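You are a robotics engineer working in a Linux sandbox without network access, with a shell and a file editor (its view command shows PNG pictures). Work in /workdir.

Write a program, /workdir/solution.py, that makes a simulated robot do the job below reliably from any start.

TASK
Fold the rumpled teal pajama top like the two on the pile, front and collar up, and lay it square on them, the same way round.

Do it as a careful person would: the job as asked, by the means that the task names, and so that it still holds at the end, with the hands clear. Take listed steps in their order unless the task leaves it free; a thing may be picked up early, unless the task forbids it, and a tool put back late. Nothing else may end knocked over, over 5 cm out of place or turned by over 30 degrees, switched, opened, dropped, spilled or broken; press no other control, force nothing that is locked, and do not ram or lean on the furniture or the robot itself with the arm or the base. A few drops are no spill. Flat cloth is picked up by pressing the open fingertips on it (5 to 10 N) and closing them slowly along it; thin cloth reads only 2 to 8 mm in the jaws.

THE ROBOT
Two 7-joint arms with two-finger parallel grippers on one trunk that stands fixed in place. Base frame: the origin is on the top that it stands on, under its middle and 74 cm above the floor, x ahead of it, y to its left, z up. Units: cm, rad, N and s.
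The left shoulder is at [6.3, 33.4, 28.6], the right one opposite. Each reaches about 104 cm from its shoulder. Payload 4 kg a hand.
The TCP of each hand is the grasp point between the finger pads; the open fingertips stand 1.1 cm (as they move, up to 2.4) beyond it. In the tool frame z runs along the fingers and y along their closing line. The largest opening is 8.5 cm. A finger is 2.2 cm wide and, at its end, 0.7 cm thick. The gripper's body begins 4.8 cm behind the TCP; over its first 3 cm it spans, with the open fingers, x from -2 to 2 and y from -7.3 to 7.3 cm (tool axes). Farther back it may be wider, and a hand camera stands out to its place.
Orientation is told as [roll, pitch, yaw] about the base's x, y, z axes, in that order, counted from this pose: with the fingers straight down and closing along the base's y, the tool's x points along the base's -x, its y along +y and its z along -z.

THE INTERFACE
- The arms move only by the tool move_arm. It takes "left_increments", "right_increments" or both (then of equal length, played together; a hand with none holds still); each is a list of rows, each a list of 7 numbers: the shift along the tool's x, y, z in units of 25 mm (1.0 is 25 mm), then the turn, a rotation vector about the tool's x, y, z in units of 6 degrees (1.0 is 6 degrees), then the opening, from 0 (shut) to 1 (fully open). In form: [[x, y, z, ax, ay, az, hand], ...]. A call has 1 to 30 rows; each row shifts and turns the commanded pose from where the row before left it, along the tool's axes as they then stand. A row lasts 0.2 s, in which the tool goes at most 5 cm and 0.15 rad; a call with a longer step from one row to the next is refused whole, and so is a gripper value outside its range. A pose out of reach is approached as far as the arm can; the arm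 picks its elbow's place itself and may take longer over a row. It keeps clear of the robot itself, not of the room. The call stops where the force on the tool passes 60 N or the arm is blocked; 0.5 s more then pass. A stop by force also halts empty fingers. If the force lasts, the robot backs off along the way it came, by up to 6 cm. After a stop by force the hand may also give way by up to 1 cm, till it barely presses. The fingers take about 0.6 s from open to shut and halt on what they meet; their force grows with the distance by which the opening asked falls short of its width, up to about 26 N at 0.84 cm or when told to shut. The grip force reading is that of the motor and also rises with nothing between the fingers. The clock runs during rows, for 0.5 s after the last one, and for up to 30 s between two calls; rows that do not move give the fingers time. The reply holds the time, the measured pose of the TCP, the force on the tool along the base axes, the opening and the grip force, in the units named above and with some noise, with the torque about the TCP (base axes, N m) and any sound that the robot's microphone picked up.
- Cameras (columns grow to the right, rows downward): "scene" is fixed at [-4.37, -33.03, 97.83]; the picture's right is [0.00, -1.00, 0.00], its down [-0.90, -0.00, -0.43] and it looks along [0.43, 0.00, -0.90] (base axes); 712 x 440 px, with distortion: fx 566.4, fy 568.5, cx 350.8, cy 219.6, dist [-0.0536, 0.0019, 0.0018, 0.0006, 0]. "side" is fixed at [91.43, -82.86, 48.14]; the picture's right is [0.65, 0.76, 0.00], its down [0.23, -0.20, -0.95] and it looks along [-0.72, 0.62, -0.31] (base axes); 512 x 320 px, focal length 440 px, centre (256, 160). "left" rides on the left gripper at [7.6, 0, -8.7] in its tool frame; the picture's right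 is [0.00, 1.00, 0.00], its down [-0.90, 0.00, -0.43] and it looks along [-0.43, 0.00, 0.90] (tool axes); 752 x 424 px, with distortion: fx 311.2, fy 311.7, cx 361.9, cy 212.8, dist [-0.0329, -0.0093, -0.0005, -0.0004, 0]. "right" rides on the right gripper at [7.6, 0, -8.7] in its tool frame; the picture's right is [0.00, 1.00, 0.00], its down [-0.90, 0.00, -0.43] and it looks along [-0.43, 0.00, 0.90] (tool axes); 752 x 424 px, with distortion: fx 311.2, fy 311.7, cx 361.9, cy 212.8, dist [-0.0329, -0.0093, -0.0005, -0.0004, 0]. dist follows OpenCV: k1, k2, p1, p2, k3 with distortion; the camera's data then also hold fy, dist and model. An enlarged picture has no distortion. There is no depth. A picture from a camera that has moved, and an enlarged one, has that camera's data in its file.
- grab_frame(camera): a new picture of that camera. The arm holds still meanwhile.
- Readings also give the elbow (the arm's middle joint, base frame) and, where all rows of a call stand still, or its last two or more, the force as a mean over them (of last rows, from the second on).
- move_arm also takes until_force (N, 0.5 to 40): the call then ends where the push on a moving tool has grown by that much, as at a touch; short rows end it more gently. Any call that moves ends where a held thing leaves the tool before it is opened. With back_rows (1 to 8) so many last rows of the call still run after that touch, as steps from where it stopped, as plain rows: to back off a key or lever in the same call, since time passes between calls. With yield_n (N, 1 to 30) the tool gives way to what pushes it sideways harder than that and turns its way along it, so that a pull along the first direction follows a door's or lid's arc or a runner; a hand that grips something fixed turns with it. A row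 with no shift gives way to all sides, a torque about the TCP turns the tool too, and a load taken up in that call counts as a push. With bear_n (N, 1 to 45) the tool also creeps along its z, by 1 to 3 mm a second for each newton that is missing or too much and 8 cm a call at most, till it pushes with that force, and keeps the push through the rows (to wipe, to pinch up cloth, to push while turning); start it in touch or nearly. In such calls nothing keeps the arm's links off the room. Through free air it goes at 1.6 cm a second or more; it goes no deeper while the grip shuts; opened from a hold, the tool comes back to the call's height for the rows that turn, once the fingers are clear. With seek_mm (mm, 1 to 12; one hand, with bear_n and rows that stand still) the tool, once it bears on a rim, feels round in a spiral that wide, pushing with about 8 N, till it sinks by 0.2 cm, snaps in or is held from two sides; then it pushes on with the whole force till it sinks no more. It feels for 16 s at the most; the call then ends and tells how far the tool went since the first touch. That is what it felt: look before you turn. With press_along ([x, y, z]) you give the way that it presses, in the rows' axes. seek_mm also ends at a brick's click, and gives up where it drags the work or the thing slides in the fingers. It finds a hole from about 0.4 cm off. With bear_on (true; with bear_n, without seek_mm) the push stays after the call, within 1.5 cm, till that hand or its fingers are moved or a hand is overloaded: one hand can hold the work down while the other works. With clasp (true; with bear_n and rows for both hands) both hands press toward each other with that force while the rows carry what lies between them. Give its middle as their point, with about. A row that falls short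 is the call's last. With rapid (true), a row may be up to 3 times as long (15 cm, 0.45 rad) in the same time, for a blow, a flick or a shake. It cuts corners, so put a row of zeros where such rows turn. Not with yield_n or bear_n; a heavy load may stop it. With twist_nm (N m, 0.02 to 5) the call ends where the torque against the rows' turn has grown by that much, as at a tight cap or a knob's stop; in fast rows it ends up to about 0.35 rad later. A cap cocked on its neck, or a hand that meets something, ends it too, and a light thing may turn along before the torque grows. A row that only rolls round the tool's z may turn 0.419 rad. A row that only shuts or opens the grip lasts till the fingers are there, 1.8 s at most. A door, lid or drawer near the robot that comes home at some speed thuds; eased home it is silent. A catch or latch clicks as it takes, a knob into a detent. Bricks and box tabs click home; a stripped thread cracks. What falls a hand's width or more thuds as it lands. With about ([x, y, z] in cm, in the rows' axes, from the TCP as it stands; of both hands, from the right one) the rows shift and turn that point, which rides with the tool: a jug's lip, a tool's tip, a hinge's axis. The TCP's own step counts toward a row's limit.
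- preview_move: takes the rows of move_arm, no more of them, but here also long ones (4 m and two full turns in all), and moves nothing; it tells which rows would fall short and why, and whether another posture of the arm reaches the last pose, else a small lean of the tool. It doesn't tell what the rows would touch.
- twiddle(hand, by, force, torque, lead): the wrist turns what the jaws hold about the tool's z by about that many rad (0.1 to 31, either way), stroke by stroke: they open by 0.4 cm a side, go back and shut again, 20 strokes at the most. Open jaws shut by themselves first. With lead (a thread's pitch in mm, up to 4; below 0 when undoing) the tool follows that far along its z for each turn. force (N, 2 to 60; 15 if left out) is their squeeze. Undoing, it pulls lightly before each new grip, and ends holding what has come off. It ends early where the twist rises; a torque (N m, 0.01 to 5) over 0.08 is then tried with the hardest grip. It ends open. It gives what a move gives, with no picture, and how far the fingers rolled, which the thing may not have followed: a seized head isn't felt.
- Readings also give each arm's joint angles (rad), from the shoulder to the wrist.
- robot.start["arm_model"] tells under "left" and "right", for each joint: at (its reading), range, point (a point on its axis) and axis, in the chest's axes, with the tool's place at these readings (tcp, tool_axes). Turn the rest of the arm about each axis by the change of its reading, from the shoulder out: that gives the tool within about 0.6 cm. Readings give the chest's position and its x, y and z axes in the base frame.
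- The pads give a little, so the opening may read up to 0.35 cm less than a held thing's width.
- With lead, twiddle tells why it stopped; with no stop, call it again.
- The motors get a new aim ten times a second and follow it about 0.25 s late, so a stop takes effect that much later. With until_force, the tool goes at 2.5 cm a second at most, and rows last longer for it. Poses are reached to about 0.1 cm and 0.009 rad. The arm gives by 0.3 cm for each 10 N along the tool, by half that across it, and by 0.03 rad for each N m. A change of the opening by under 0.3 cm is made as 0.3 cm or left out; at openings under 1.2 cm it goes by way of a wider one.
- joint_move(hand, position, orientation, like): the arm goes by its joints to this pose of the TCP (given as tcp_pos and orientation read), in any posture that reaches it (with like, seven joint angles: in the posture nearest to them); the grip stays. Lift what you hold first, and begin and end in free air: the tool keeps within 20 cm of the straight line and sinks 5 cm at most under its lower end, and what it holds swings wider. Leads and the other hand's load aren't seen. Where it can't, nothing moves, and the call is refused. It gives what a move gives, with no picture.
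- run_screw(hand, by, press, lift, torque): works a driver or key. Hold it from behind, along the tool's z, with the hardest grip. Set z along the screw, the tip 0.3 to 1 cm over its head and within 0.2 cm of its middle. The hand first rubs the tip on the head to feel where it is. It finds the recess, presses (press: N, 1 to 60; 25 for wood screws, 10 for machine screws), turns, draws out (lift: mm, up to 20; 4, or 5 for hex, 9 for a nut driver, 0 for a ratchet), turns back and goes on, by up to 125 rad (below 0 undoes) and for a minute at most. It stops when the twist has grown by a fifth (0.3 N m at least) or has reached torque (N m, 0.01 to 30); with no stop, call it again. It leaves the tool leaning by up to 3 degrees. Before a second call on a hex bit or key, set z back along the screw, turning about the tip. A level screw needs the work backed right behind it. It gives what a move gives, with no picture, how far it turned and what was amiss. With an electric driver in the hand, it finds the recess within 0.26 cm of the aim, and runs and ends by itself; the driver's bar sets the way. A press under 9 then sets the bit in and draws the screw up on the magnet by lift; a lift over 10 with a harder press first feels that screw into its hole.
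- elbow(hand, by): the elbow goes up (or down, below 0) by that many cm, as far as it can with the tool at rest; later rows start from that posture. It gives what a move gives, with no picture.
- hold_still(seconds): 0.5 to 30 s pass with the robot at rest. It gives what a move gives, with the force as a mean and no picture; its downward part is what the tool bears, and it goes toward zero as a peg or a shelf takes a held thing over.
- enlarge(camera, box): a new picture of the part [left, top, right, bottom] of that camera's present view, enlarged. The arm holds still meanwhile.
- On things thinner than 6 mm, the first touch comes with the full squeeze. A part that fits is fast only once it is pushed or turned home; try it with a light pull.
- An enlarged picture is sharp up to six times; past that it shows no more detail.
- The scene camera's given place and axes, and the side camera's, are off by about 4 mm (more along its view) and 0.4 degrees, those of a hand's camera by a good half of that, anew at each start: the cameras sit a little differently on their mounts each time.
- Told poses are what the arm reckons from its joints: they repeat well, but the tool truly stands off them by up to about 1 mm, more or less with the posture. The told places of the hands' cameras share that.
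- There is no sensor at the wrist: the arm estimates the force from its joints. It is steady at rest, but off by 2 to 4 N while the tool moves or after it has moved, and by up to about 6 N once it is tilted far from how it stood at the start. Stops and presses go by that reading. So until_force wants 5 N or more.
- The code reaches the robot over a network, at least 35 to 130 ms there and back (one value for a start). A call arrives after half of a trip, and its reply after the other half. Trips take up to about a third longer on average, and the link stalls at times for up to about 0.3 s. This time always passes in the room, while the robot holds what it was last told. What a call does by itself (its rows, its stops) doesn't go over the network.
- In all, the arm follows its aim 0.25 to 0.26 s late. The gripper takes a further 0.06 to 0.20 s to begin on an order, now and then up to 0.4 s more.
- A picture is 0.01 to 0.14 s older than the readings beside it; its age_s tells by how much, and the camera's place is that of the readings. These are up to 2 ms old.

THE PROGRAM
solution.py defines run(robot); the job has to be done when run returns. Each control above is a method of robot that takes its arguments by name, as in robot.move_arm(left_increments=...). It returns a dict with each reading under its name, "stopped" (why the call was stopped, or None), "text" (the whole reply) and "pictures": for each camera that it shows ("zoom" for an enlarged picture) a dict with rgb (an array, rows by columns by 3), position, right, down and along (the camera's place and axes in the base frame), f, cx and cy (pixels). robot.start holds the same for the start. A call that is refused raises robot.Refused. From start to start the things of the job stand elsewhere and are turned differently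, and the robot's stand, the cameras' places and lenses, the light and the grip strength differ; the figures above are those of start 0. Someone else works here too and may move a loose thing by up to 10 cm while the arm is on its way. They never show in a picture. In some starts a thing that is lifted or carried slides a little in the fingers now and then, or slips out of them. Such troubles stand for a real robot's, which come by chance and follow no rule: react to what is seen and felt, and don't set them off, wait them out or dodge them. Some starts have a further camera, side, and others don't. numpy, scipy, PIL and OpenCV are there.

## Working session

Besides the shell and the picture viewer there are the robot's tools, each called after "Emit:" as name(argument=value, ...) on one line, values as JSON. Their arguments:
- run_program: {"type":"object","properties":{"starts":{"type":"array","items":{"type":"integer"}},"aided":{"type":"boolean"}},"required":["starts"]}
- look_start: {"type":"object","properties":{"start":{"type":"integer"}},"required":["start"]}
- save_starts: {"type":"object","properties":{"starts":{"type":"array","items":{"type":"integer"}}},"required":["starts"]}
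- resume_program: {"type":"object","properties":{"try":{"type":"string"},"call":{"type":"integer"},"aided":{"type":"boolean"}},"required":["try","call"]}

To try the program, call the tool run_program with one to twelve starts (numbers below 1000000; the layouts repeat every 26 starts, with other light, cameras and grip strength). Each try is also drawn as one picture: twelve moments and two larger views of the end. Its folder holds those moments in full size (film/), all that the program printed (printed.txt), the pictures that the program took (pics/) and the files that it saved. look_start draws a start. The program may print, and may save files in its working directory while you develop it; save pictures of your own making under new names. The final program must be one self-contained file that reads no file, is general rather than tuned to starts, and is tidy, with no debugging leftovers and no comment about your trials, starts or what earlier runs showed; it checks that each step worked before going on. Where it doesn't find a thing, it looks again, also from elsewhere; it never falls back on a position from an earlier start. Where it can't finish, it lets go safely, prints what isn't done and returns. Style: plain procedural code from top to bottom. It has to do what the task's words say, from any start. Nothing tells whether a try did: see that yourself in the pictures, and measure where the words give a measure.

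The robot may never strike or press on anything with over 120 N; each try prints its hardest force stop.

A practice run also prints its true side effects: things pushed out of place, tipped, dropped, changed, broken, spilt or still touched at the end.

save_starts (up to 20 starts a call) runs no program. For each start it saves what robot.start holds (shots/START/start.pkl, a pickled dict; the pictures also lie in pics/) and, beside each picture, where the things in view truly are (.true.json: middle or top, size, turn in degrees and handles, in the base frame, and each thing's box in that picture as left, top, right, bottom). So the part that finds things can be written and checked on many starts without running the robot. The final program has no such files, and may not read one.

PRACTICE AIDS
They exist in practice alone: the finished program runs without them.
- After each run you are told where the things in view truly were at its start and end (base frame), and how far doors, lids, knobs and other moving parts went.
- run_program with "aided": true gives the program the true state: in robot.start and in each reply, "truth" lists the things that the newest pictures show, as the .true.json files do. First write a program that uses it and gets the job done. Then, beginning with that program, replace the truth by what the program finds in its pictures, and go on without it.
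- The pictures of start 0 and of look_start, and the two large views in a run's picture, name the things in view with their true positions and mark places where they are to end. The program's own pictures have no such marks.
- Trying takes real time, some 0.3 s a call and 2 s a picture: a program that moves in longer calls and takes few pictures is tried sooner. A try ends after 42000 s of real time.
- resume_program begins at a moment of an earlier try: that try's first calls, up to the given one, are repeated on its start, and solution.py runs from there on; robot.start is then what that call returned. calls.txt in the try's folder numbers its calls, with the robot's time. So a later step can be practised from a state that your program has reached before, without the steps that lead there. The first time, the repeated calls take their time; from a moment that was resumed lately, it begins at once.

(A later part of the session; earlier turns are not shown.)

View /tmp/a.jpg

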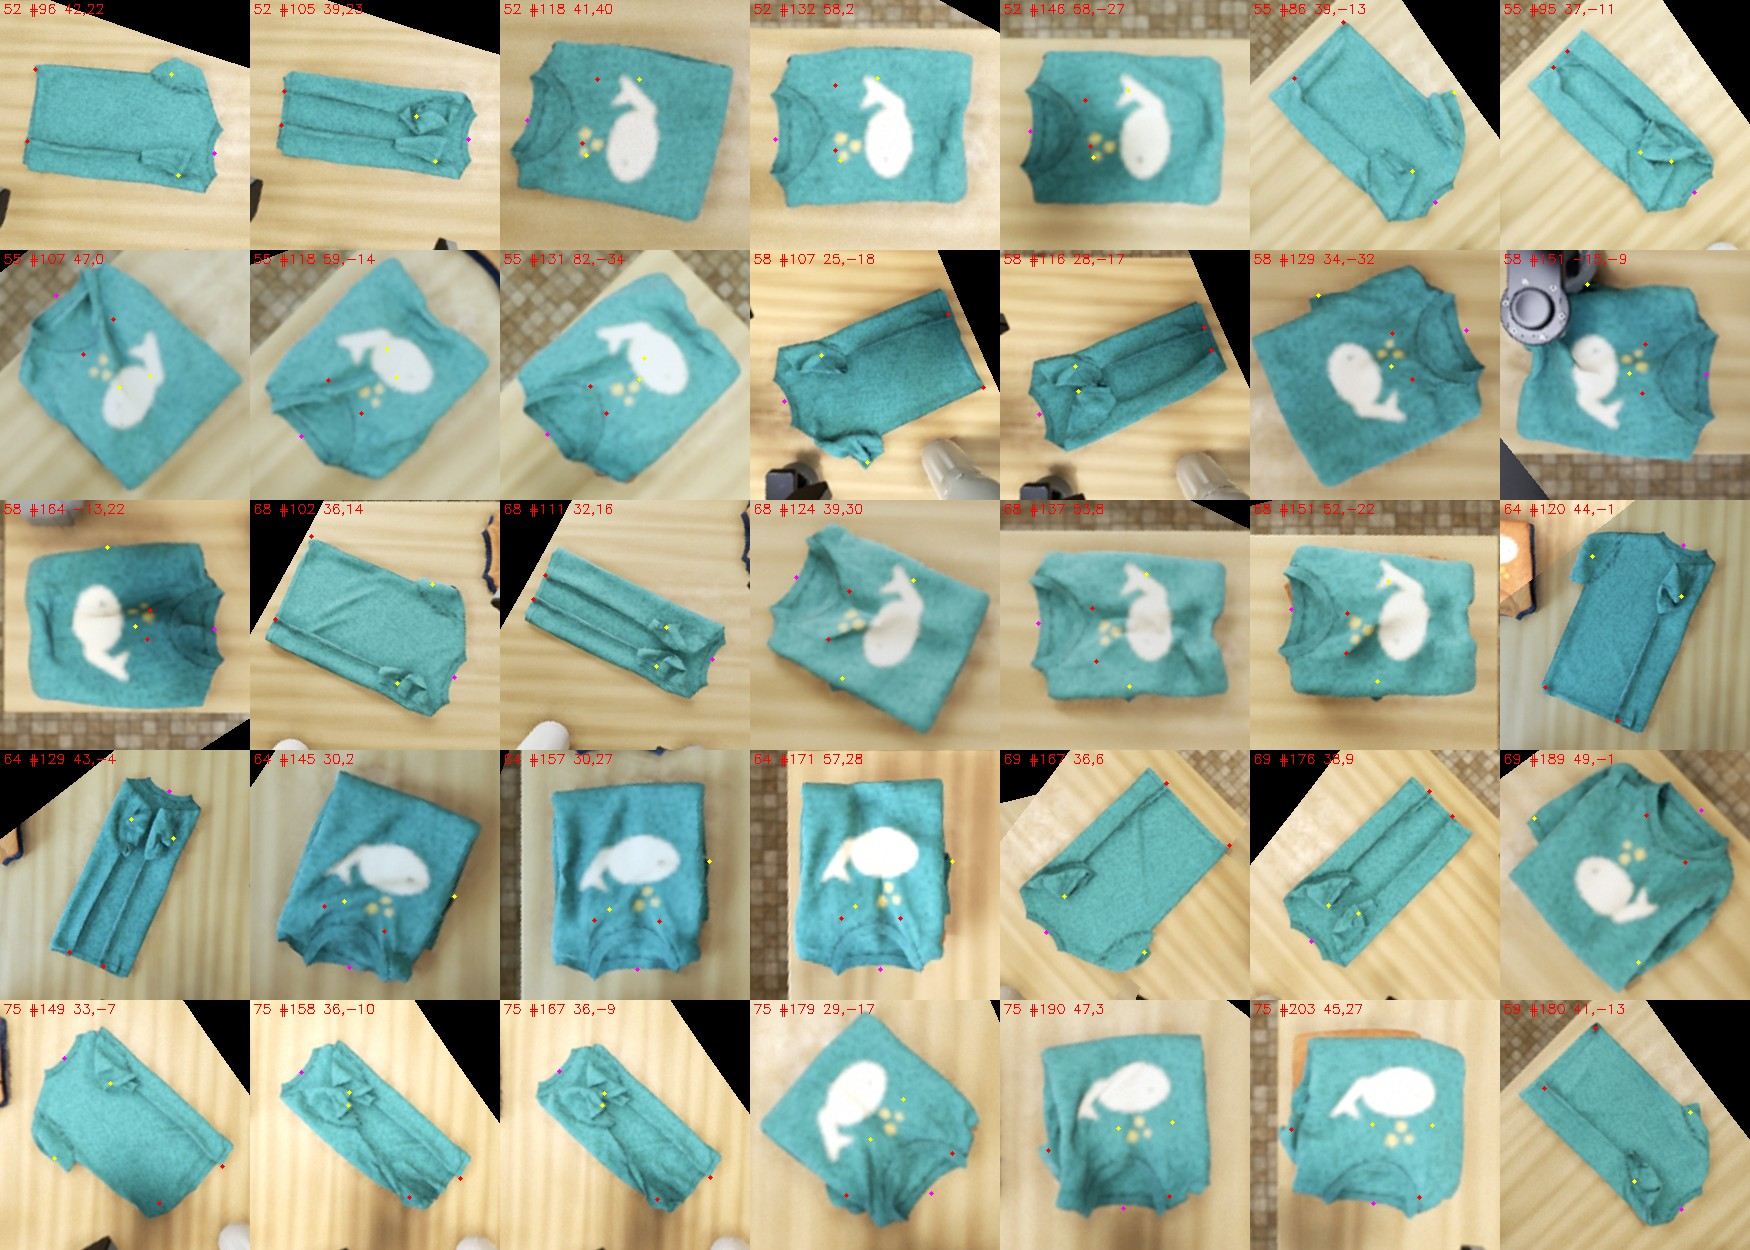

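```bash
cd /workdir/dev; wc -l *.py; cat core.py
```

```text
   115 act.py
    12 acts.py
    19 build.py
   221 core.py
    10 cut.py
    37 dbg.py
    10 ed.py
    48 exp.py
    10 extra.py
    20 lay.py
   163 lib.py
   166 lib_old.py
    37 mock.py
    16 mosaic.py
   236 plan.py
    26 pst.py
   264 see.py
    32 seq.py
    11 show.py
   327 steps.py
    14 t1.py
    15 t10.py
    22 t11.py
    13 t12.py
    17 t13.py
    17 t14.py
    20 t2.py
    15 t3.py
    18 t4.py
    17 t5.py
    16 t6.py
     6 t7.py
    20 t8.py
     8 t9.py
    14 tops.py
    23 viz.py
  2035 total
from functools import lru_cache
from itertools import combinations, permutations
from types import SimpleNamespace

import cv2
import numpy as np
from numpy.linalg import norm
from scipy import ndimage
from scipy.optimize import least_squares
from scipy.spatial.transform import Rotation

HANDS = ("left", "right")
OTHER = {"left": "right", "right": "left"}
SHOULDER = {"left": np.array([6.0, 33.0, 28.6]), "right": np.array([6.0, -33.0, 28.6])}
FEET = (np.zeros(2), SHOULDER["left"][:2], SHOULDER["right"][:2])
BRACKET, MAST_SLOPE = np.array([5.0, 0.0, 10.0]), np.array([-0.23, 0.0])
UPPER_ARM, FOREARM, HAND, TIP = 42.1, 31.4, 33.3, 2.33
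DOWN = np.diag([-1.0, 1.0, -1.0])
OPEN, HOVER = 8.5, 11


def unit(v):
    return np.asarray(v, float) / max(norm(v), 1e-9)


def way(degrees):
    return np.stack([np.cos(np.radians(degrees)), np.sin(np.radians(degrees))], -1)


def angle(v):
    return np.degrees(np.arctan2(v[..., 1], v[..., 0]))


def nearest(a, reference, period=180):
    return (a - reference + period / 2) % period - period / 2 + reference


def bearing(hand, p):
    return angle(np.asarray(p[:2]) - SHOULDER[hand][:2])


def tool_axes(pose):
    lean = Rotation.from_rotvec([pose[6], -pose[5], 0], degrees=True)
    return (lean * Rotation.from_euler("z", pose[3], degrees=True)).as_matrix() @ DOWN


def tcp(pose):
    return pose[:3] - TIP * tool_axes(pose)[:, 2]


def read_pose(reply, hand, gap, yaw=None):
    axes = Rotation.from_euler("xyz", reply[hand + "_orientation"]).as_matrix() @ DOWN
    tip = np.array(reply[hand + "_tcp_pos"]) + TIP * axes[:, 2]
    lean = unit(axes[:2, 2]) * np.degrees(np.arccos(np.clip(-axes[2, 2], -1, 1)))
    upright = Rotation.from_rotvec([lean[1], -lean[0], 0], degrees=True).as_matrix().T @ axes @ DOWN
    if yaw is None:
        roll = np.degrees(reply[hand + "_joint angles"][6])
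        yaw = bearing(hand, tip) + 180 + (roll if hand == "right" else -roll)
    return np.array([*tip, nearest(angle(upright[:, 0]), yaw, 360), gap, *lean])


def arm_shape(hand, point, leans):
    """For each lean: how far the arm is past its limits, and points along its links."""
    size = np.radians(norm(leans, axis=1))[:, None]
    axis = np.hstack([np.radians(leans) * np.sinc(size / np.pi), -np.cos(size)])
    wrist = point[..., :3] - HAND * axis
    arm = wrist - SHOULDER[hand]
    span, out = norm(arm, axis=1), norm(arm[:, :2], axis=1) + 1e-6
    d = np.clip(span, 20, 73)
    rise = np.arctan2(out, arm[:, 2]) - np.arccos((d * d + UPPER_ARM**2 - FOREARM**2) / (2 * d * UPPER_ARM))
    elbow = SHOULDER[hand] + UPPER_ARM * np.column_stack([arm[:, :2] * (np.sin(rise) / out)[:, None], np.cos(rise)])
    bend = np.degrees(np.arccos(np.clip(np.sum((wrist - elbow) * axis, 1) / norm(wrist - elbow, axis=1), -1, 1)))
    links = [elbow + (SHOULDER[hand] - elbow) * t for t in (0.67, 0.33)] + [elbow + (wrist - elbow) * t for t in (0, 0.33, 0.67, 1)]
    links = np.stack(links + [point[..., :3] - axis * t for t in (23, 13)], 1)
    mast = norm(links[..., :2] - (links[..., 2:] - BRACKET[2]) * MAST_SLOPE, axis=2).min(1)
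    feet = np.minimum(*(norm(links[:, -3:, :2] - SHOULDER[h][:2], axis=2).min(1) for h in HANDS))
    joints = [26.5 - span, span - 70.5, (bend - 106) / 3, (abs(angle(arm)) - 165) / 3]
    return np.maximum.reduce(joints + [11 - mast, 9 - norm(links[:, -1] - BRACKET, axis=1), 14 - feet, 0 * span]), links


LEANS = np.array([[0, 0]] + [r * way(a) for r in range(5, 70, 5) for a in range(0, 360, 15)], float)


def choose_leans(points, before=None, level=False):
    """Leans that keep the arms within their limits and apart; and a cost, mostly the cm still amiss."""
    options, cost, links = {}, {}, {}
    for hand, point in points.items():
        options[hand] = np.outer(np.arange(-60, 61, 3.0), way(point[3])) if level else LEANS
        excess, links[hand] = arm_shape(hand, point, options[hand])
        if level:
            links[hand] = np.hstack([links[hand], arm_shape(hand, point[:3] + [0, 0, HOVER], options[hand])[1]])
        cost[hand] = np.sum(options[hand] ** 2, 1) / 400 + 5 * excess
        if before:
            cost[hand] += np.sum((options[hand] - before[hand]) ** 2, 1) / 400
    if len(points) == 1:
        best = np.argmin(cost[hand])
        return {hand: options[hand][best]}, cost[hand][best] / 5
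    few = {hand: np.argsort(cost[hand])[:80] for hand in HANDS}
    a, b = (links[hand][few[hand]].reshape(-1, 3) for hand in HANDS)
    apart = np.sqrt(np.maximum(np.sum(a * a, 1)[:, None] + np.sum(b * b, 1) - 2 * a @ b.T, 0))
    count = links["left"].shape[1]
    crowd = np.maximum(18 - apart.reshape(len(few["left"]), count, -1, count).min((1, 3)), 0)
    total = cost["left"][few["left"], None] + cost["right"][few["right"]] + 2 * crowd
    i, j = np.unravel_index(np.argmin(total), total.shape)
    best = {"left": few["left"][i], "right": few["right"][j]}
    return {h: options[h][best[h]] for h in HANDS}, total[i, j] / 5


def play(rig, poses):
    """Takes the hands through their lists of poses together. True if they got to the end."""
    goals = [dict(zip(poses, goal)) for goal in zip(*poses.values())]
    for _ in range(10):
        now = {hand: rig.pose[hand] for hand in poses}
        rows = {hand: [] for hand in poses}
        for _ in range(30):
            change = {hand: goals[0][hand] - now[hand] for hand in poses}
            parts = 1 + int(max(max(norm(c[:3]) / 4.5 + norm(c[5:]) / 90, (abs(c[3]) + norm(c[5:])) / 8) for c in change.values()))
            for hand in poses:
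                pose, axes = now[hand] + change[hand] / parts, tool_axes(now[hand])
                shift = axes.T @ (tcp(pose) - tcp(now[hand])) / 2.5
                spin = Rotation.from_matrix(axes.T @ tool_axes(pose)).as_rotvec(degrees=True) / 6
                rows[hand].append([*shift.tolist(), *spin.tolist(), float(np.clip(pose[4] / OPEN, 0, 1))])
                now[hand] = pose
            goals = goals[1:] if parts == 1 else goals
            if not goals:
                break
        rig.reply = rig.robot.move_arm(**{hand + "_increments": rows[hand] for hand in poses})
        real = {hand: read_pose(rig.reply, hand, now[hand][4], now[hand][3]) for hand in poses}
        if rig.reply["stopped"]:
            rig.pose.update({hand: shifted(real[hand], gap=0 if holds(rig, hand) else rig.reply[hand + "_finger_gap"]) for hand in poses})
            return False
        short = max(norm(real[hand][:3] - now[hand][:3]) for hand in poses) > 1.5
        rig.pose.update(real if short or "out of reach" in rig.reply["text"] else now)
        if not goals:
            return not short
    return False


def holds(rig, hand):
    return 0.06 < rig.reply[hand + "_finger_gap"] < 1.8 and rig.reply[hand + "_grasp_force"] > 1.5


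def glide(rig, paths):
    """Moves along lists of points [x, y, z, yaw, gap], with the leans that the arms need."""
    now = {hand: rig.pose[hand] for hand in paths}
    poses = {hand: [] for hand in paths}
    for k in range(len(next(iter(paths.values())))):
        start = {hand: now[hand][:5] for hand in paths}
        n = int(max(norm(paths[hand][k][:3] - start[hand][:3]) for hand in paths) / 13) + 1
        for i in range(1, n + 1):
            points = {hand: start[hand] + (paths[hand][k] - start[hand]) * i / n for hand in paths}
            leans, _ = choose_leans(points, {hand: now[hand][5:] for hand in paths})
            for hand in paths:
                now[hand] = np.array([*points[hand], *leans[hand]])
                now[hand][3] = np.clip(now[hand][3], *(bearing(hand, now[hand]) + [25, 335]))
                poses[hand].append(now[hand])
    return play(rig, poses)


def shifted(pose, shift=(0, 0), rise=0.0, gap=None):
    return pose + [shift[0], shift[1], rise, 0, 0 if gap is None else gap - pose[4], 0, 0]


def finger_yaw(hand, p, inward, turn=0):
    """The yaw that closes the fingers along `inward` and leaves the wrist room for a later turn."""
    return nearest(angle(inward) + 90, bearing(hand, p) + 180 - turn / 2)


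CAMERA_AT, CAMERA_TILT = np.array([7.6, 0.0, -8.7 - TIP]), 25.5


def view_pose(hand, target, height):
    """The pose from which the hand's camera has the target clear of the fingers, from as nearly above as it can."""
    out = way(bearing(hand, target))
    best = None
    for slant in np.arange(-24, 56, 2.0):
        pose = np.array([0, 0, 0, angle(out) + 180, OPEN, *(out * (slant - 11 + CAMERA_TILT))])
        pose[:3] = [*(target - out * height * np.tan(np.radians(slant))), height] - tool_axes(pose) @ CAMERA_AT
        cost = abs(slant) + 20 * arm_shape(hand, pose, pose[None, 5:])[0][0]
        if best is None or cost < best[0]:
            best = cost, pose
    return best[1]


def by_joints(rig, hand, pose):
    """Takes an empty hand to a pose by its joints, which also brings the elbow back up. False if there is no way."""
    side = 1 if hand == "right" else -1
    turn = bearing(hand, pose)
    like = [side * np.radians(turn), 0.3, 0, 1.5, 0, 1.0, side * np.radians(nearest(pose[3] - turn - 180, 0, 360))]
    orientation = Rotation.from_matrix(tool_axes(pose) @ DOWN).as_euler("xyz")
    try:
        rig.reply = rig.robot.joint_move(hand=hand, position=tcp(pose).tolist(), orientation=orientation.tolist(), like=[float(q) for q in like])
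    except rig.robot.Refused:
        return False
    rig.pose[hand] = np.array([*pose[:3], nearest(pose[3], turn + 180, 360), rig.pose[hand][4], *pose[5:]])
    if rig.reply["stopped"]:
        rig.pose[hand] = read_pose(rig.reply, hand, rig.pose[hand][4])
    return not rig.reply["stopped"]


def tucked(hand, toward):
    """A pose close to the shoulder, in which the arm can turn past the mast and the other arm."""
    turn = np.clip(bearing(hand, toward), -160, 160)
    return np.array([*(SHOULDER[hand][:2] + 19 * way(turn)), 32, turn + 180, OPEN, 0, 0])


def swing(rig, hand, pose):
    """Takes an empty hand to a pose, if need be by drawing the arm in first or from beside. False if there is no way."""
    beside = shifted(pose, 14 * unit(pose[:2] - rig.pose[OTHER[hand]][:2]), 5)
    for detour in ([], [tucked(hand, rig.pose[hand]), tucked(hand, pose)]):
        for stop in detour:
            by_joints(rig, hand, stop)
        if by_joints(rig, hand, pose):
            return True
        if by_joints(rig, hand, beside):
            break
    return play(rig, {hand: [pose]})


def note(rig, *a):  #dbg
    rig.robot.say(">>", *[np.round(x, 2) if isinstance(x, (float, np.ndarray)) else x for x in a])  #dbg
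```

```bash
cd /workdir/dev; cat see.py
```

```text
from core import *
from scipy import ndimage
from scipy.optimize import least_squares
#---
SCALE, ORIGIN = 3, np.array([-60.0, -110.0])
GRID = np.stack(np.mgrid[0:540, 0:660], -1) / SCALE + ORIGIN
PILE_TOP, PILE_SEEN, FOLDED, NECK_RISE = 4.2, (17.7, 21.3), (18.9, 22.9), 1.0


def at(frame, points):
    """Base coordinates of points [across, along] of a frame [x, y, heading]."""
    frame, points = np.asarray(frame, float), np.asarray(points, float)
    return frame[..., :2] + points[..., :1] * way(frame[..., 2] - 90) + points[..., 1:] * way(frame[..., 2])


def within(frame, points):
    return (points - frame[:2]) @ np.transpose([way(frame[2] - 90), way(frame[2])])


def line(corners, step=1.0):
    corners = np.asarray(corners, float)
    legs = [np.linspace(a, b, int(norm(b - a) / step) + 2)[:-1] for a, b in zip(corners, corners[1:])]
    return np.vstack(legs + [corners[-1:]])


def box(width, length):
    return np.array([[-1, -1], [1, -1], [1, 1], [-1, 1], [-1, -1]]) * [width / 2, length / 2]


def sample(field, points):
    return ndimage.map_coordinates(field, np.moveaxis((points - ORIGIN) * SCALE, -1, 0), order=1, mode="nearest")


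def paint(corners):
    cells = np.round((corners - ORIGIN)[:, ::-1] * SCALE * 8).astype(np.int32)
    return cv2.fillPoly(np.zeros(GRID.shape[:2], np.uint8), [cells], 1, shift=3) > 0


def distance(mask):
    """How far each cell is outside the mask, in cm; below zero inside it."""
    outside, inside = (cv2.distanceTransform(m.astype(np.uint8), cv2.DIST_L2, 5) for m in (~mask, mask))
    return np.clip(np.where(mask, 0.5 - inside, outside - 0.5) / SCALE, -300, 300)


def grow(mask, cm):
    return distance(mask) < cm


def blur(field, cm):
    return cv2.GaussianBlur(field.astype(np.float32), (0, 0), cm * SCALE)


def largest(mask):
    labels, count = ndimage.label(mask)
    return ndimage.binary_fill_holes(labels == np.argmax(np.bincount(labels[mask]))) if count else mask


def area(mask):
    return mask.sum() / SCALE**2


def outline(mask):
    contours, _ = cv2.findContours(mask.astype(np.uint8), cv2.RETR_EXTERNAL, cv2.CHAIN_APPROX_NONE)
    return max(contours, key=len)[:, 0, ::-1] / SCALE + ORIGIN


def overhead(picture, z):
    """A hand's picture redrawn from above for things at height z, and how steeply it sees each cell (0: not at all)."""
    ray = np.dstack([GRID, np.full(GRID.shape[:2], z)]) - picture["position"]
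    depth = np.maximum(ray @ picture["along"], 1)
    x, y = ray @ picture["right"] / depth, ray @ picture["down"] / depth
    k1, k2, p1, p2, k3 = picture.get("dist", np.zeros(5))
    r = x * x + y * y
    bend = 1 + r * (k1 + r * (k2 + r * k3))
    u = picture["cx"] + picture["f"] * (x * bend + 2 * p1 * x * y + p2 * (r + 2 * x * x))
    v = picture["cy"] + picture.get("fy", picture["f"]) * (y * bend + 2 * p2 * x * y + p1 * (r + 2 * y * y))
    rows, columns = picture["rgb"].shape[:2]
    past_fingers = y < np.interp(abs(x), [0.29, 0.31, 0.47, 0.7], [0.6, 0.12, 0.12, 0.4])
    seen = past_fingers & (r < 2) & (u > 2) & (u < columns - 3) & (v > 2) & (v < rows - 3)
    seen &= ~robot_shadow(picture["position"], z)
    rgb = cv2.remap(picture["rgb"], u.astype(np.float32), v.astype(np.float32), cv2.INTER_LINEAR)
    return np.log(rgb.astype(np.float32) + 4), seen * -ray[..., 2] / norm(ray, axis=2)


def robot_shadow(eye, z):
    """The cells at height z that the robot's mast or the feet of its arms hide from the eye."""
    parts = [((0, 0, 0), (0, 0, 5), 5.2), ((-8.5, 0, 10), (6.5, 0, 10), 3.6), ((0, 0, 10), (*(80 * MAST_SLOPE), 90), 2.6)]
    parts += [((*foot, 0), (*foot, 90), 5) for foot in FEET[1:]]
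    shadow = np.zeros(GRID.shape[:2], np.uint8)
    for start, end, radius in parts:
        for point in line([start, end]):
            if point[2] < eye[2] - 8:
                scale = SCALE * (eye[2] - z) / (eye[2] - point[2])
                row, column = SCALE * (eye[:2] - ORIGIN) + scale * (point[:2] - eye[:2])
                cv2.circle(shadow, (round(column), round(row)), round(scale * radius), 1, -1)
    return shadow > 0


def is_teal(colour):
    red, green, blue = np.moveaxis(colour, -1, 0)
    return (green > red + 0.1) & (blue > red) & (green > blue - 0.25) & (green > 3.2)


def best_run(values):
    total = np.concatenate([[0], np.cumsum(values)])
    last = np.argmax(total - np.minimum.accumulate(total))
    return slice(last - np.argmin(total[last::-1]), last)


def find_table(pictures):
    """The rectangle that best holds the smooth, wood-coloured cells."""
    light, seen = [], []
    for picture in pictures:
        colour, steep = overhead(picture, 0)
        red, blue = blur(colour[..., 0] - colour[..., 1], 0.5), blur(colour[..., 2] - colour[..., 1], 0.5)
        gx, gy = np.gradient(blur(colour[..., 1], 0.4), 1 / SCALE)
        xx, xy, yy = blur(gx * gx, 1), blur(gx * gy, 1), blur(gy * gy, 1)
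        mottle = (xx + yy - np.hypot(xx - yy, 2 * xy)) / 2
        wood = (mottle < 0.028**2) & (red > -0.02) & (red < 0.45) & (blue < -0.06) & (blue > -0.8) & (steep > 0.55)
        light.append(np.where(wood, colour[..., 1], 0))
        cloth = grow(blur(is_teal(colour) & (red < -0.25), 2) > 0.6, 4)
        seen.append((steep > 0.55) & ~cloth)
    light = np.array(light)
    votes = np.sum(np.where(light > np.percentile(light[light > 0], 70) - 0.42, 1.5, -1) * seen, 0)
    votes = np.clip(2 * votes[::3, ::3], -1, 1.5).ravel()
    best = None
    for heading in range(90):
        frame = np.array([0, 0, heading])
        cells = np.histogram2d(*within(frame, GRID[::3, ::3].reshape(-1, 2)).T, 340, [[-170, 170]] * 2, weights=votes)[0]
        along = slice(170, 200)
        for _ in range(3):
            across = best_run(cells[:, along].sum(1))
            along = best_run(cells[across].sum(0))
        if best is None or cells[across, along].sum() > best[0]:
            a, b = [across.start - 170, across.stop - 170], [along.start - 170, along.stop - 170]
            best = cells[across, along].sum(), at(frame, [[a[i], b[j]] for i, j in ((0, 0), (1, 0), (1, 1), (0, 1))])
    return grow(paint(best[1]), 0.5)


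def fit(field, shape, guess):
    """The frame that lays the shape's points best on the zero line of a distance field."""
    return least_squares(lambda frame: sample(field, at(frame, shape)), guess, loss="cauchy", f_scale=0.8, x_scale=[1, 1, 4]).x


def misfit(field, shape, frame):
    return np.minimum(abs(sample(field, at(frame, shape))), 4).mean()


def redness(picture, table):
    """How much redder than the wood each cell on the table is at the pile's height; nan where it is not seen."""
    colour, steep = overhead(picture, PILE_TOP - 0.4)
    red = blur(colour @ [1, -0.7, 0], 0.3)
    seen = (steep > 0.55) & table
    wood = red[seen & (colour[..., 0] > colour[..., 2])]
    return np.where(seen, red - np.median(wood) if len(wood) > 3000 else 0, np.nan)


def spot_pile(pictures, table, ruled_out):
    red = np.array([redness(picture, table) for picture in pictures])
    red = np.nansum(np.clip(red, 0, 0.15), 0) / np.maximum(np.isfinite(red).sum(0), 1)
    return GRID.reshape(-1, 2)[np.argmax(blur(red, 5) * ~ruled_out)]


def find_pile(picture, table, near):
    """The frame of the pile's upper top, heading toward its collar; None if it isn't plainly there."""
    red = redness(picture, table)
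    away = norm(GRID - near, axis=2)
    inner, outer = red[(away < 11) & (red > -0.15)], red[(away > 17) & (away < 28) & (red > -0.15)]
    if min(len(inner), len(outer)) < 500:
        return None
    orange = red > 0.45 * np.percentile(inner, 60) + 0.55 * np.median(outer)
    top = largest(grow(~grow(~orange, 0.8), 0.8) & (away < 28))
    top = largest(~grow(~grow(top, 2.5), 2.5))
    whale = largest(~grow(~(top & ~orange), 1))
    if not 250 < area(top) < 480 or area(whale) < 8:
        return None
    middle, field, shape = GRID[top].mean(0), distance(top), line(box(*PILE_SEEN))
    heading = angle(middle - GRID[whale].mean(0))
    frame = min((fit(field, shape, [*middle, heading + turn]) for turn in (-15, 15)), key=lambda f: misfit(field, shape, f))
    if misfit(field, shape, frame) > 0.8 or abs(frame[2] - heading) > 40:
        return None
    return np.array([*at(frame, [0, NECK_RISE / 2]), frame[2]])


def find_top(pictures, table, z):
    """The teal top's outline and print, and the points at which it runs out of sight; None if it isn't seen."""
    colour, steep = overhead(pictures[0], z)
    for picture in pictures[1:]:
        other, steeper = overhead(picture, z)
        colour, steep = np.where((steeper > steep)[..., None], other, colour), np.maximum(steep, steeper)
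    teal = (blur(is_teal(colour), 0.3) > 0.5) & (steep > 0.5) & grow(table, 3)
    core = largest(teal & (colour[..., 1] > colour[..., 0] + 0.25) & table)
    if area(core) < 60:
        return None
    near = ndimage.binary_propagation(core, mask=grow(teal, 1.2))
    mask = largest(~grow(~grow(teal & near, 1.2), 1.2))
    white = (steep > 0.5) & ~teal & (colour[..., 0] > np.median(colour[core][:, 0]) + 0.35)
    rim = outline(mask)
    unseen = distance(steep <= 0.5)
    cut = rim[sample(unseen, rim) < 1]
    field = np.where((unseen < 1) & ~mask, 0, distance(mask))
    return SimpleNamespace(mask=mask, field=field, rim=rim, middle=GRID[mask].mean(0), white=white.astype(float), cut=cut, picture=pictures[0])


def inward(top, point, radius=4.0):
    """The way from a point of the outline into the cloth, and how much of the circle round it is cloth."""
    ring = np.array([r * way(a) for r in np.linspace(1, radius, 6) for a in range(0, 360, 10)])
    inside = sample(top.field, point + ring) < 0
    return unit(ring[inside].sum(0)), inside.mean()


def edge_along(top, start, direction):
    """Where a line from inside the cloth leaves it."""
    points = start + np.outer(np.arange(0, 40, 0.1), direction)
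    return points[np.argmax(sample(top.field, points) >= 0)]


def fit_box(top, guess, size):
    """The frame and the size of the rectangle that fits the outline."""
    shape = line(box(1, 1), 0.05)
    found = least_squares(lambda v: sample(top.field, at(v, shape * v[3:])), [*guess, *size],
                          loss="cauchy", f_scale=0.6, x_scale=[1, 1, 4, 1, 1]).x
    return found[:3], found[3:]


WHALE = range(25, 29)
HEM = line([(-15.9, 20), (-15.4, 0), (15.4, 0), (15.9, 20)])
SHOULDERS = line([(-14, 38.2), (-5.3, 42.5), (0, 41.4), (5.3, 42.5), (14, 38.2)])


def corners(top):
    return cv2.approxPolyDP(cv2.convexHull(top.rim.astype(np.float32)), 0.8, True)[:, 0].astype(float)


def find_hem(top):
    """The frame of the hem, heading toward the collar, if it and both sides lie straight; else None."""
    frames = []
    for p, q in permutations(corners(top), 2):
        heading = angle(q - p) + 90
        if abs(norm(q - p) - 30) < 6 and 9 < (top.middle - p) @ way(heading) < 26:
            frames.append(fit(top.field, HEM, [*(p + q) / 2, heading]))
    frames = [frame for frame in frames if misfit(top.field, HEM, frame) < 0.8 and within(frame, top.rim)[:, 1].min() > -2.5]
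    return min(frames, key=lambda frame: misfit(top.field, HEM, frame), default=None)


def shows_print(top, frame, along):
    return sample(top.white, at(frame, [(a, b) for a in range(-4, 5) for b in along])).mean() > 0.3


def lies_flat(top, frame):
    across = within(frame, top.rim)[:, 0]
    return misfit(top.field, SHOULDERS, frame) < 1.5 and area(top.mask) > 1280 and min(across.max(), -across.min()) > 17.5


def cuff_likeness(top, point):
    """Near 1 where a corner is one end of a straight edge as long as a cuff, with both its ends square; else 0."""
    best = 0
    for other in corners(top):
        if 6 < norm(other - point) < 11:
            middle, half = (point + other) / 2, norm(other - point) / 2 + 0.9
            frame = [*middle, nearest(angle(other - point) + 90, angle(top.middle - middle))]
            shape = np.array([(-half, 1.6), (half, 1.6), (-half / 2, 0), (0, 0), (half / 2, 0)])
            best = max(best, 1 - abs(sample(top.field, at(frame, shape))).max() / 1.3)
    return best
```

```bash
cd /workdir/dev; cat act.py
```

```text
from see import *
#---
AHEAD, BEHIND = ((45, 58), (-5, 66), (-45, 42)), ((120, 30), (-140, 30))


def park(rig, hand, work):
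    """Takes an idle hand out to its side, away from where the work is."""
    side = 1 if hand == "left" else -1
    out = way(side * np.clip(side * bearing(hand, work) + 80, 50, 115))
    pose = np.array([*(SHOULDER[hand][:2] + 38 * out), 32, angle(out) + 180, OPEN, *(15 * out)])
    if norm(rig.pose[hand][:2] - pose[:2]) > 12:
        swing(rig, hand, pose)


def picture_from(rig, hand, pose):
    swing(rig, hand, pose)
    play(rig, {hand: [shifted(rig.pose[hand], gap=OPEN)] * 2})
    return rig.robot.grab_frame(camera=hand)["pictures"][hand]


def survey(rig, spots):
    """Pictures by both hands of spots (outward bearing, distance) round their shoulders."""
    def view(hand, out, away):
        return view_pose(hand, SHOULDER[hand][:2] + away * way(out if hand == "left" else -out), 52)
    for hand in sorted(HANDS, key=lambda h: -abs(rig.pose[h][1])):
        swing(rig, hand, view(hand, *AHEAD[0]))
    pictures = []
    for hand in HANDS:
        pictures += [picture_from(rig, hand, view(hand, *spot)) for spot in spots]
        swing(rig, hand, view(hand, *AHEAD[0]))
    return pictures


def snap(rig, target, height=55):
    """A picture of a place from above, by the hand that sees it best."""
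    def cost(hand):
        pose = poses[hand]
        hidden = robot_shadow(pose[:3] + tool_axes(pose) @ CAMERA_AT, 0)[norm(GRID - target, axis=2) < 10].mean()
        return 20 * arm_shape(hand, pose, pose[None, 5:])[0][0] + 100 * hidden + abs(norm(target - SHOULDER[hand][:2]) - 48)
    poses = {hand: view_pose(hand, target, height) for hand in HANDS}
    hand = min(HANDS, key=cost)
    park(rig, OTHER[hand], target)
    return picture_from(rig, hand, poses[hand])


def look(rig, target, z=0.4, height=55):
    """Finds the top near a place, looking again wherever it runs out of sight."""
    pictures = []
    for _ in range(3):
        pictures.append(snap(rig, target, height))
        top = find_top(pictures, rig.table, z)
        if top is None or len(top.cut) < 3:
            break
        point = top.cut[np.argmax(norm(top.cut - top.middle, axis=1))]
        target = point + 4 * unit(point - top.middle)
    return top


def support(rig, point):
    return PILE_TOP if np.all(abs(within(rig.pile, point)) < np.divide(PILE_SEEN, 2)) else 0.0


def pinch(rig, grips, depth, turns):
    """Takes up the cloth at grips (point, direction). True if every hand then holds it.

    With a depth, one finger presses that far inside an edge and the other sweeps the edge up. Without, both close on the point."""
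    gap = max(3, depth + 0.6) if depth else 3 + rig.misses % 3
    lead = gap / 2 if depth else 0.5
    points = {}
    for hand, (point, into) in grips.items():
        z = support(rig, point + into * depth) + 0.12 - 0.1 * min(rig.misses, 2)
        points[hand] = np.array([*(point + into * (max(depth, 0.25) - lead)), z, finger_yaw(hand, point, into, turns[hand]), gap])
    leans, _ = choose_leans(points, level=True)
    drawn_back = 5.67 - np.sqrt(5.7**2 - (gap / 2 - 0.5) ** 2)
    poses = {}
    for hand, point in points.items():
        poses[hand] = shifted(np.array([*point, *leans[hand]]), rise=1.1 * np.sin(np.radians(norm(leans[hand]))) - drawn_back)
        if OTHER[hand] not in grips:
            park(rig, OTHER[hand], point)
    order = sorted(grips, key=lambda h: norm(rig.pose[h][:2] - poses[h][:2]))
    down = {h: [shifted(poses[h], rise=rise) for rise in (6.5, 1.6, 0.7, 0)] for h in grips}
    closing = {h: [shifted(poses[h], grips[h][1] * lead * part, drawn_back * part, left)
                   for part, left in ((0.3, 0.45 * gap), (1, 0))] for h in grips}
    if all(swing(rig, hand, shifted(poses[hand], rise=HOVER)) for hand in order):
        if play(rig, down) and play(rig, closing) and all(holds(rig, hand) for hand in grips):
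            rig.misses = 0
            return True
        note(rig, "MISS", [rig.reply[h + "_finger_gap"] for h in grips])  #dbg
        let_go(rig, grips)
    note(rig, "FAILED PINCH")  #dbg
    rig.misses += 1
    return False


def bite(rig, depth):
    """How far inside an edge to pinch: deeper after a miss."""
    return depth + rig.misses % 3


def let_go(rig, hands):
    play(rig, {h: [shifted(rig.pose[h], rise=rise, gap=3.5) for rise in (0.3, 0.6, 4, HOVER)] for h in hands})


def carry(rig, paths, onward, sweep=3.5):
    """Takes the held cloth along the paths, then opens and strokes the loose end flat. False if that was cut short."""
    release = ((0.3, 0, 1.5), (1, 0, 2.5), (1 + sweep / 2, 0, 2.5), (1 + sweep, 0.2, 2.5), (1 + 1.3 * sweep, 4, 2.5), (1 + 1.3 * sweep, HOVER, 2.5))
    ends = {h: [paths[h][-1] + [*(onward[h] * s), rise, 0, gap] for s, rise, gap in release] for h in paths}
    if glide(rig, {h: list(paths[h]) + ends[h] for h in paths}):
        return True
    note(rig, "CUT SHORT", [holds(rig, h) for h in paths])  #dbg
    if any(holds(rig, hand) for hand in paths):
        goals = {h: paths[h][-1] if rig.pose[h][2] > 20 else rig.pose[h] for h in paths}
        glide(rig, {h: [np.array([*goal[:2], 3 + support(rig, goal[:2]), goal[3], 0])] for h, goal in goals.items()})
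    let_go(rig, paths)
    return False
```

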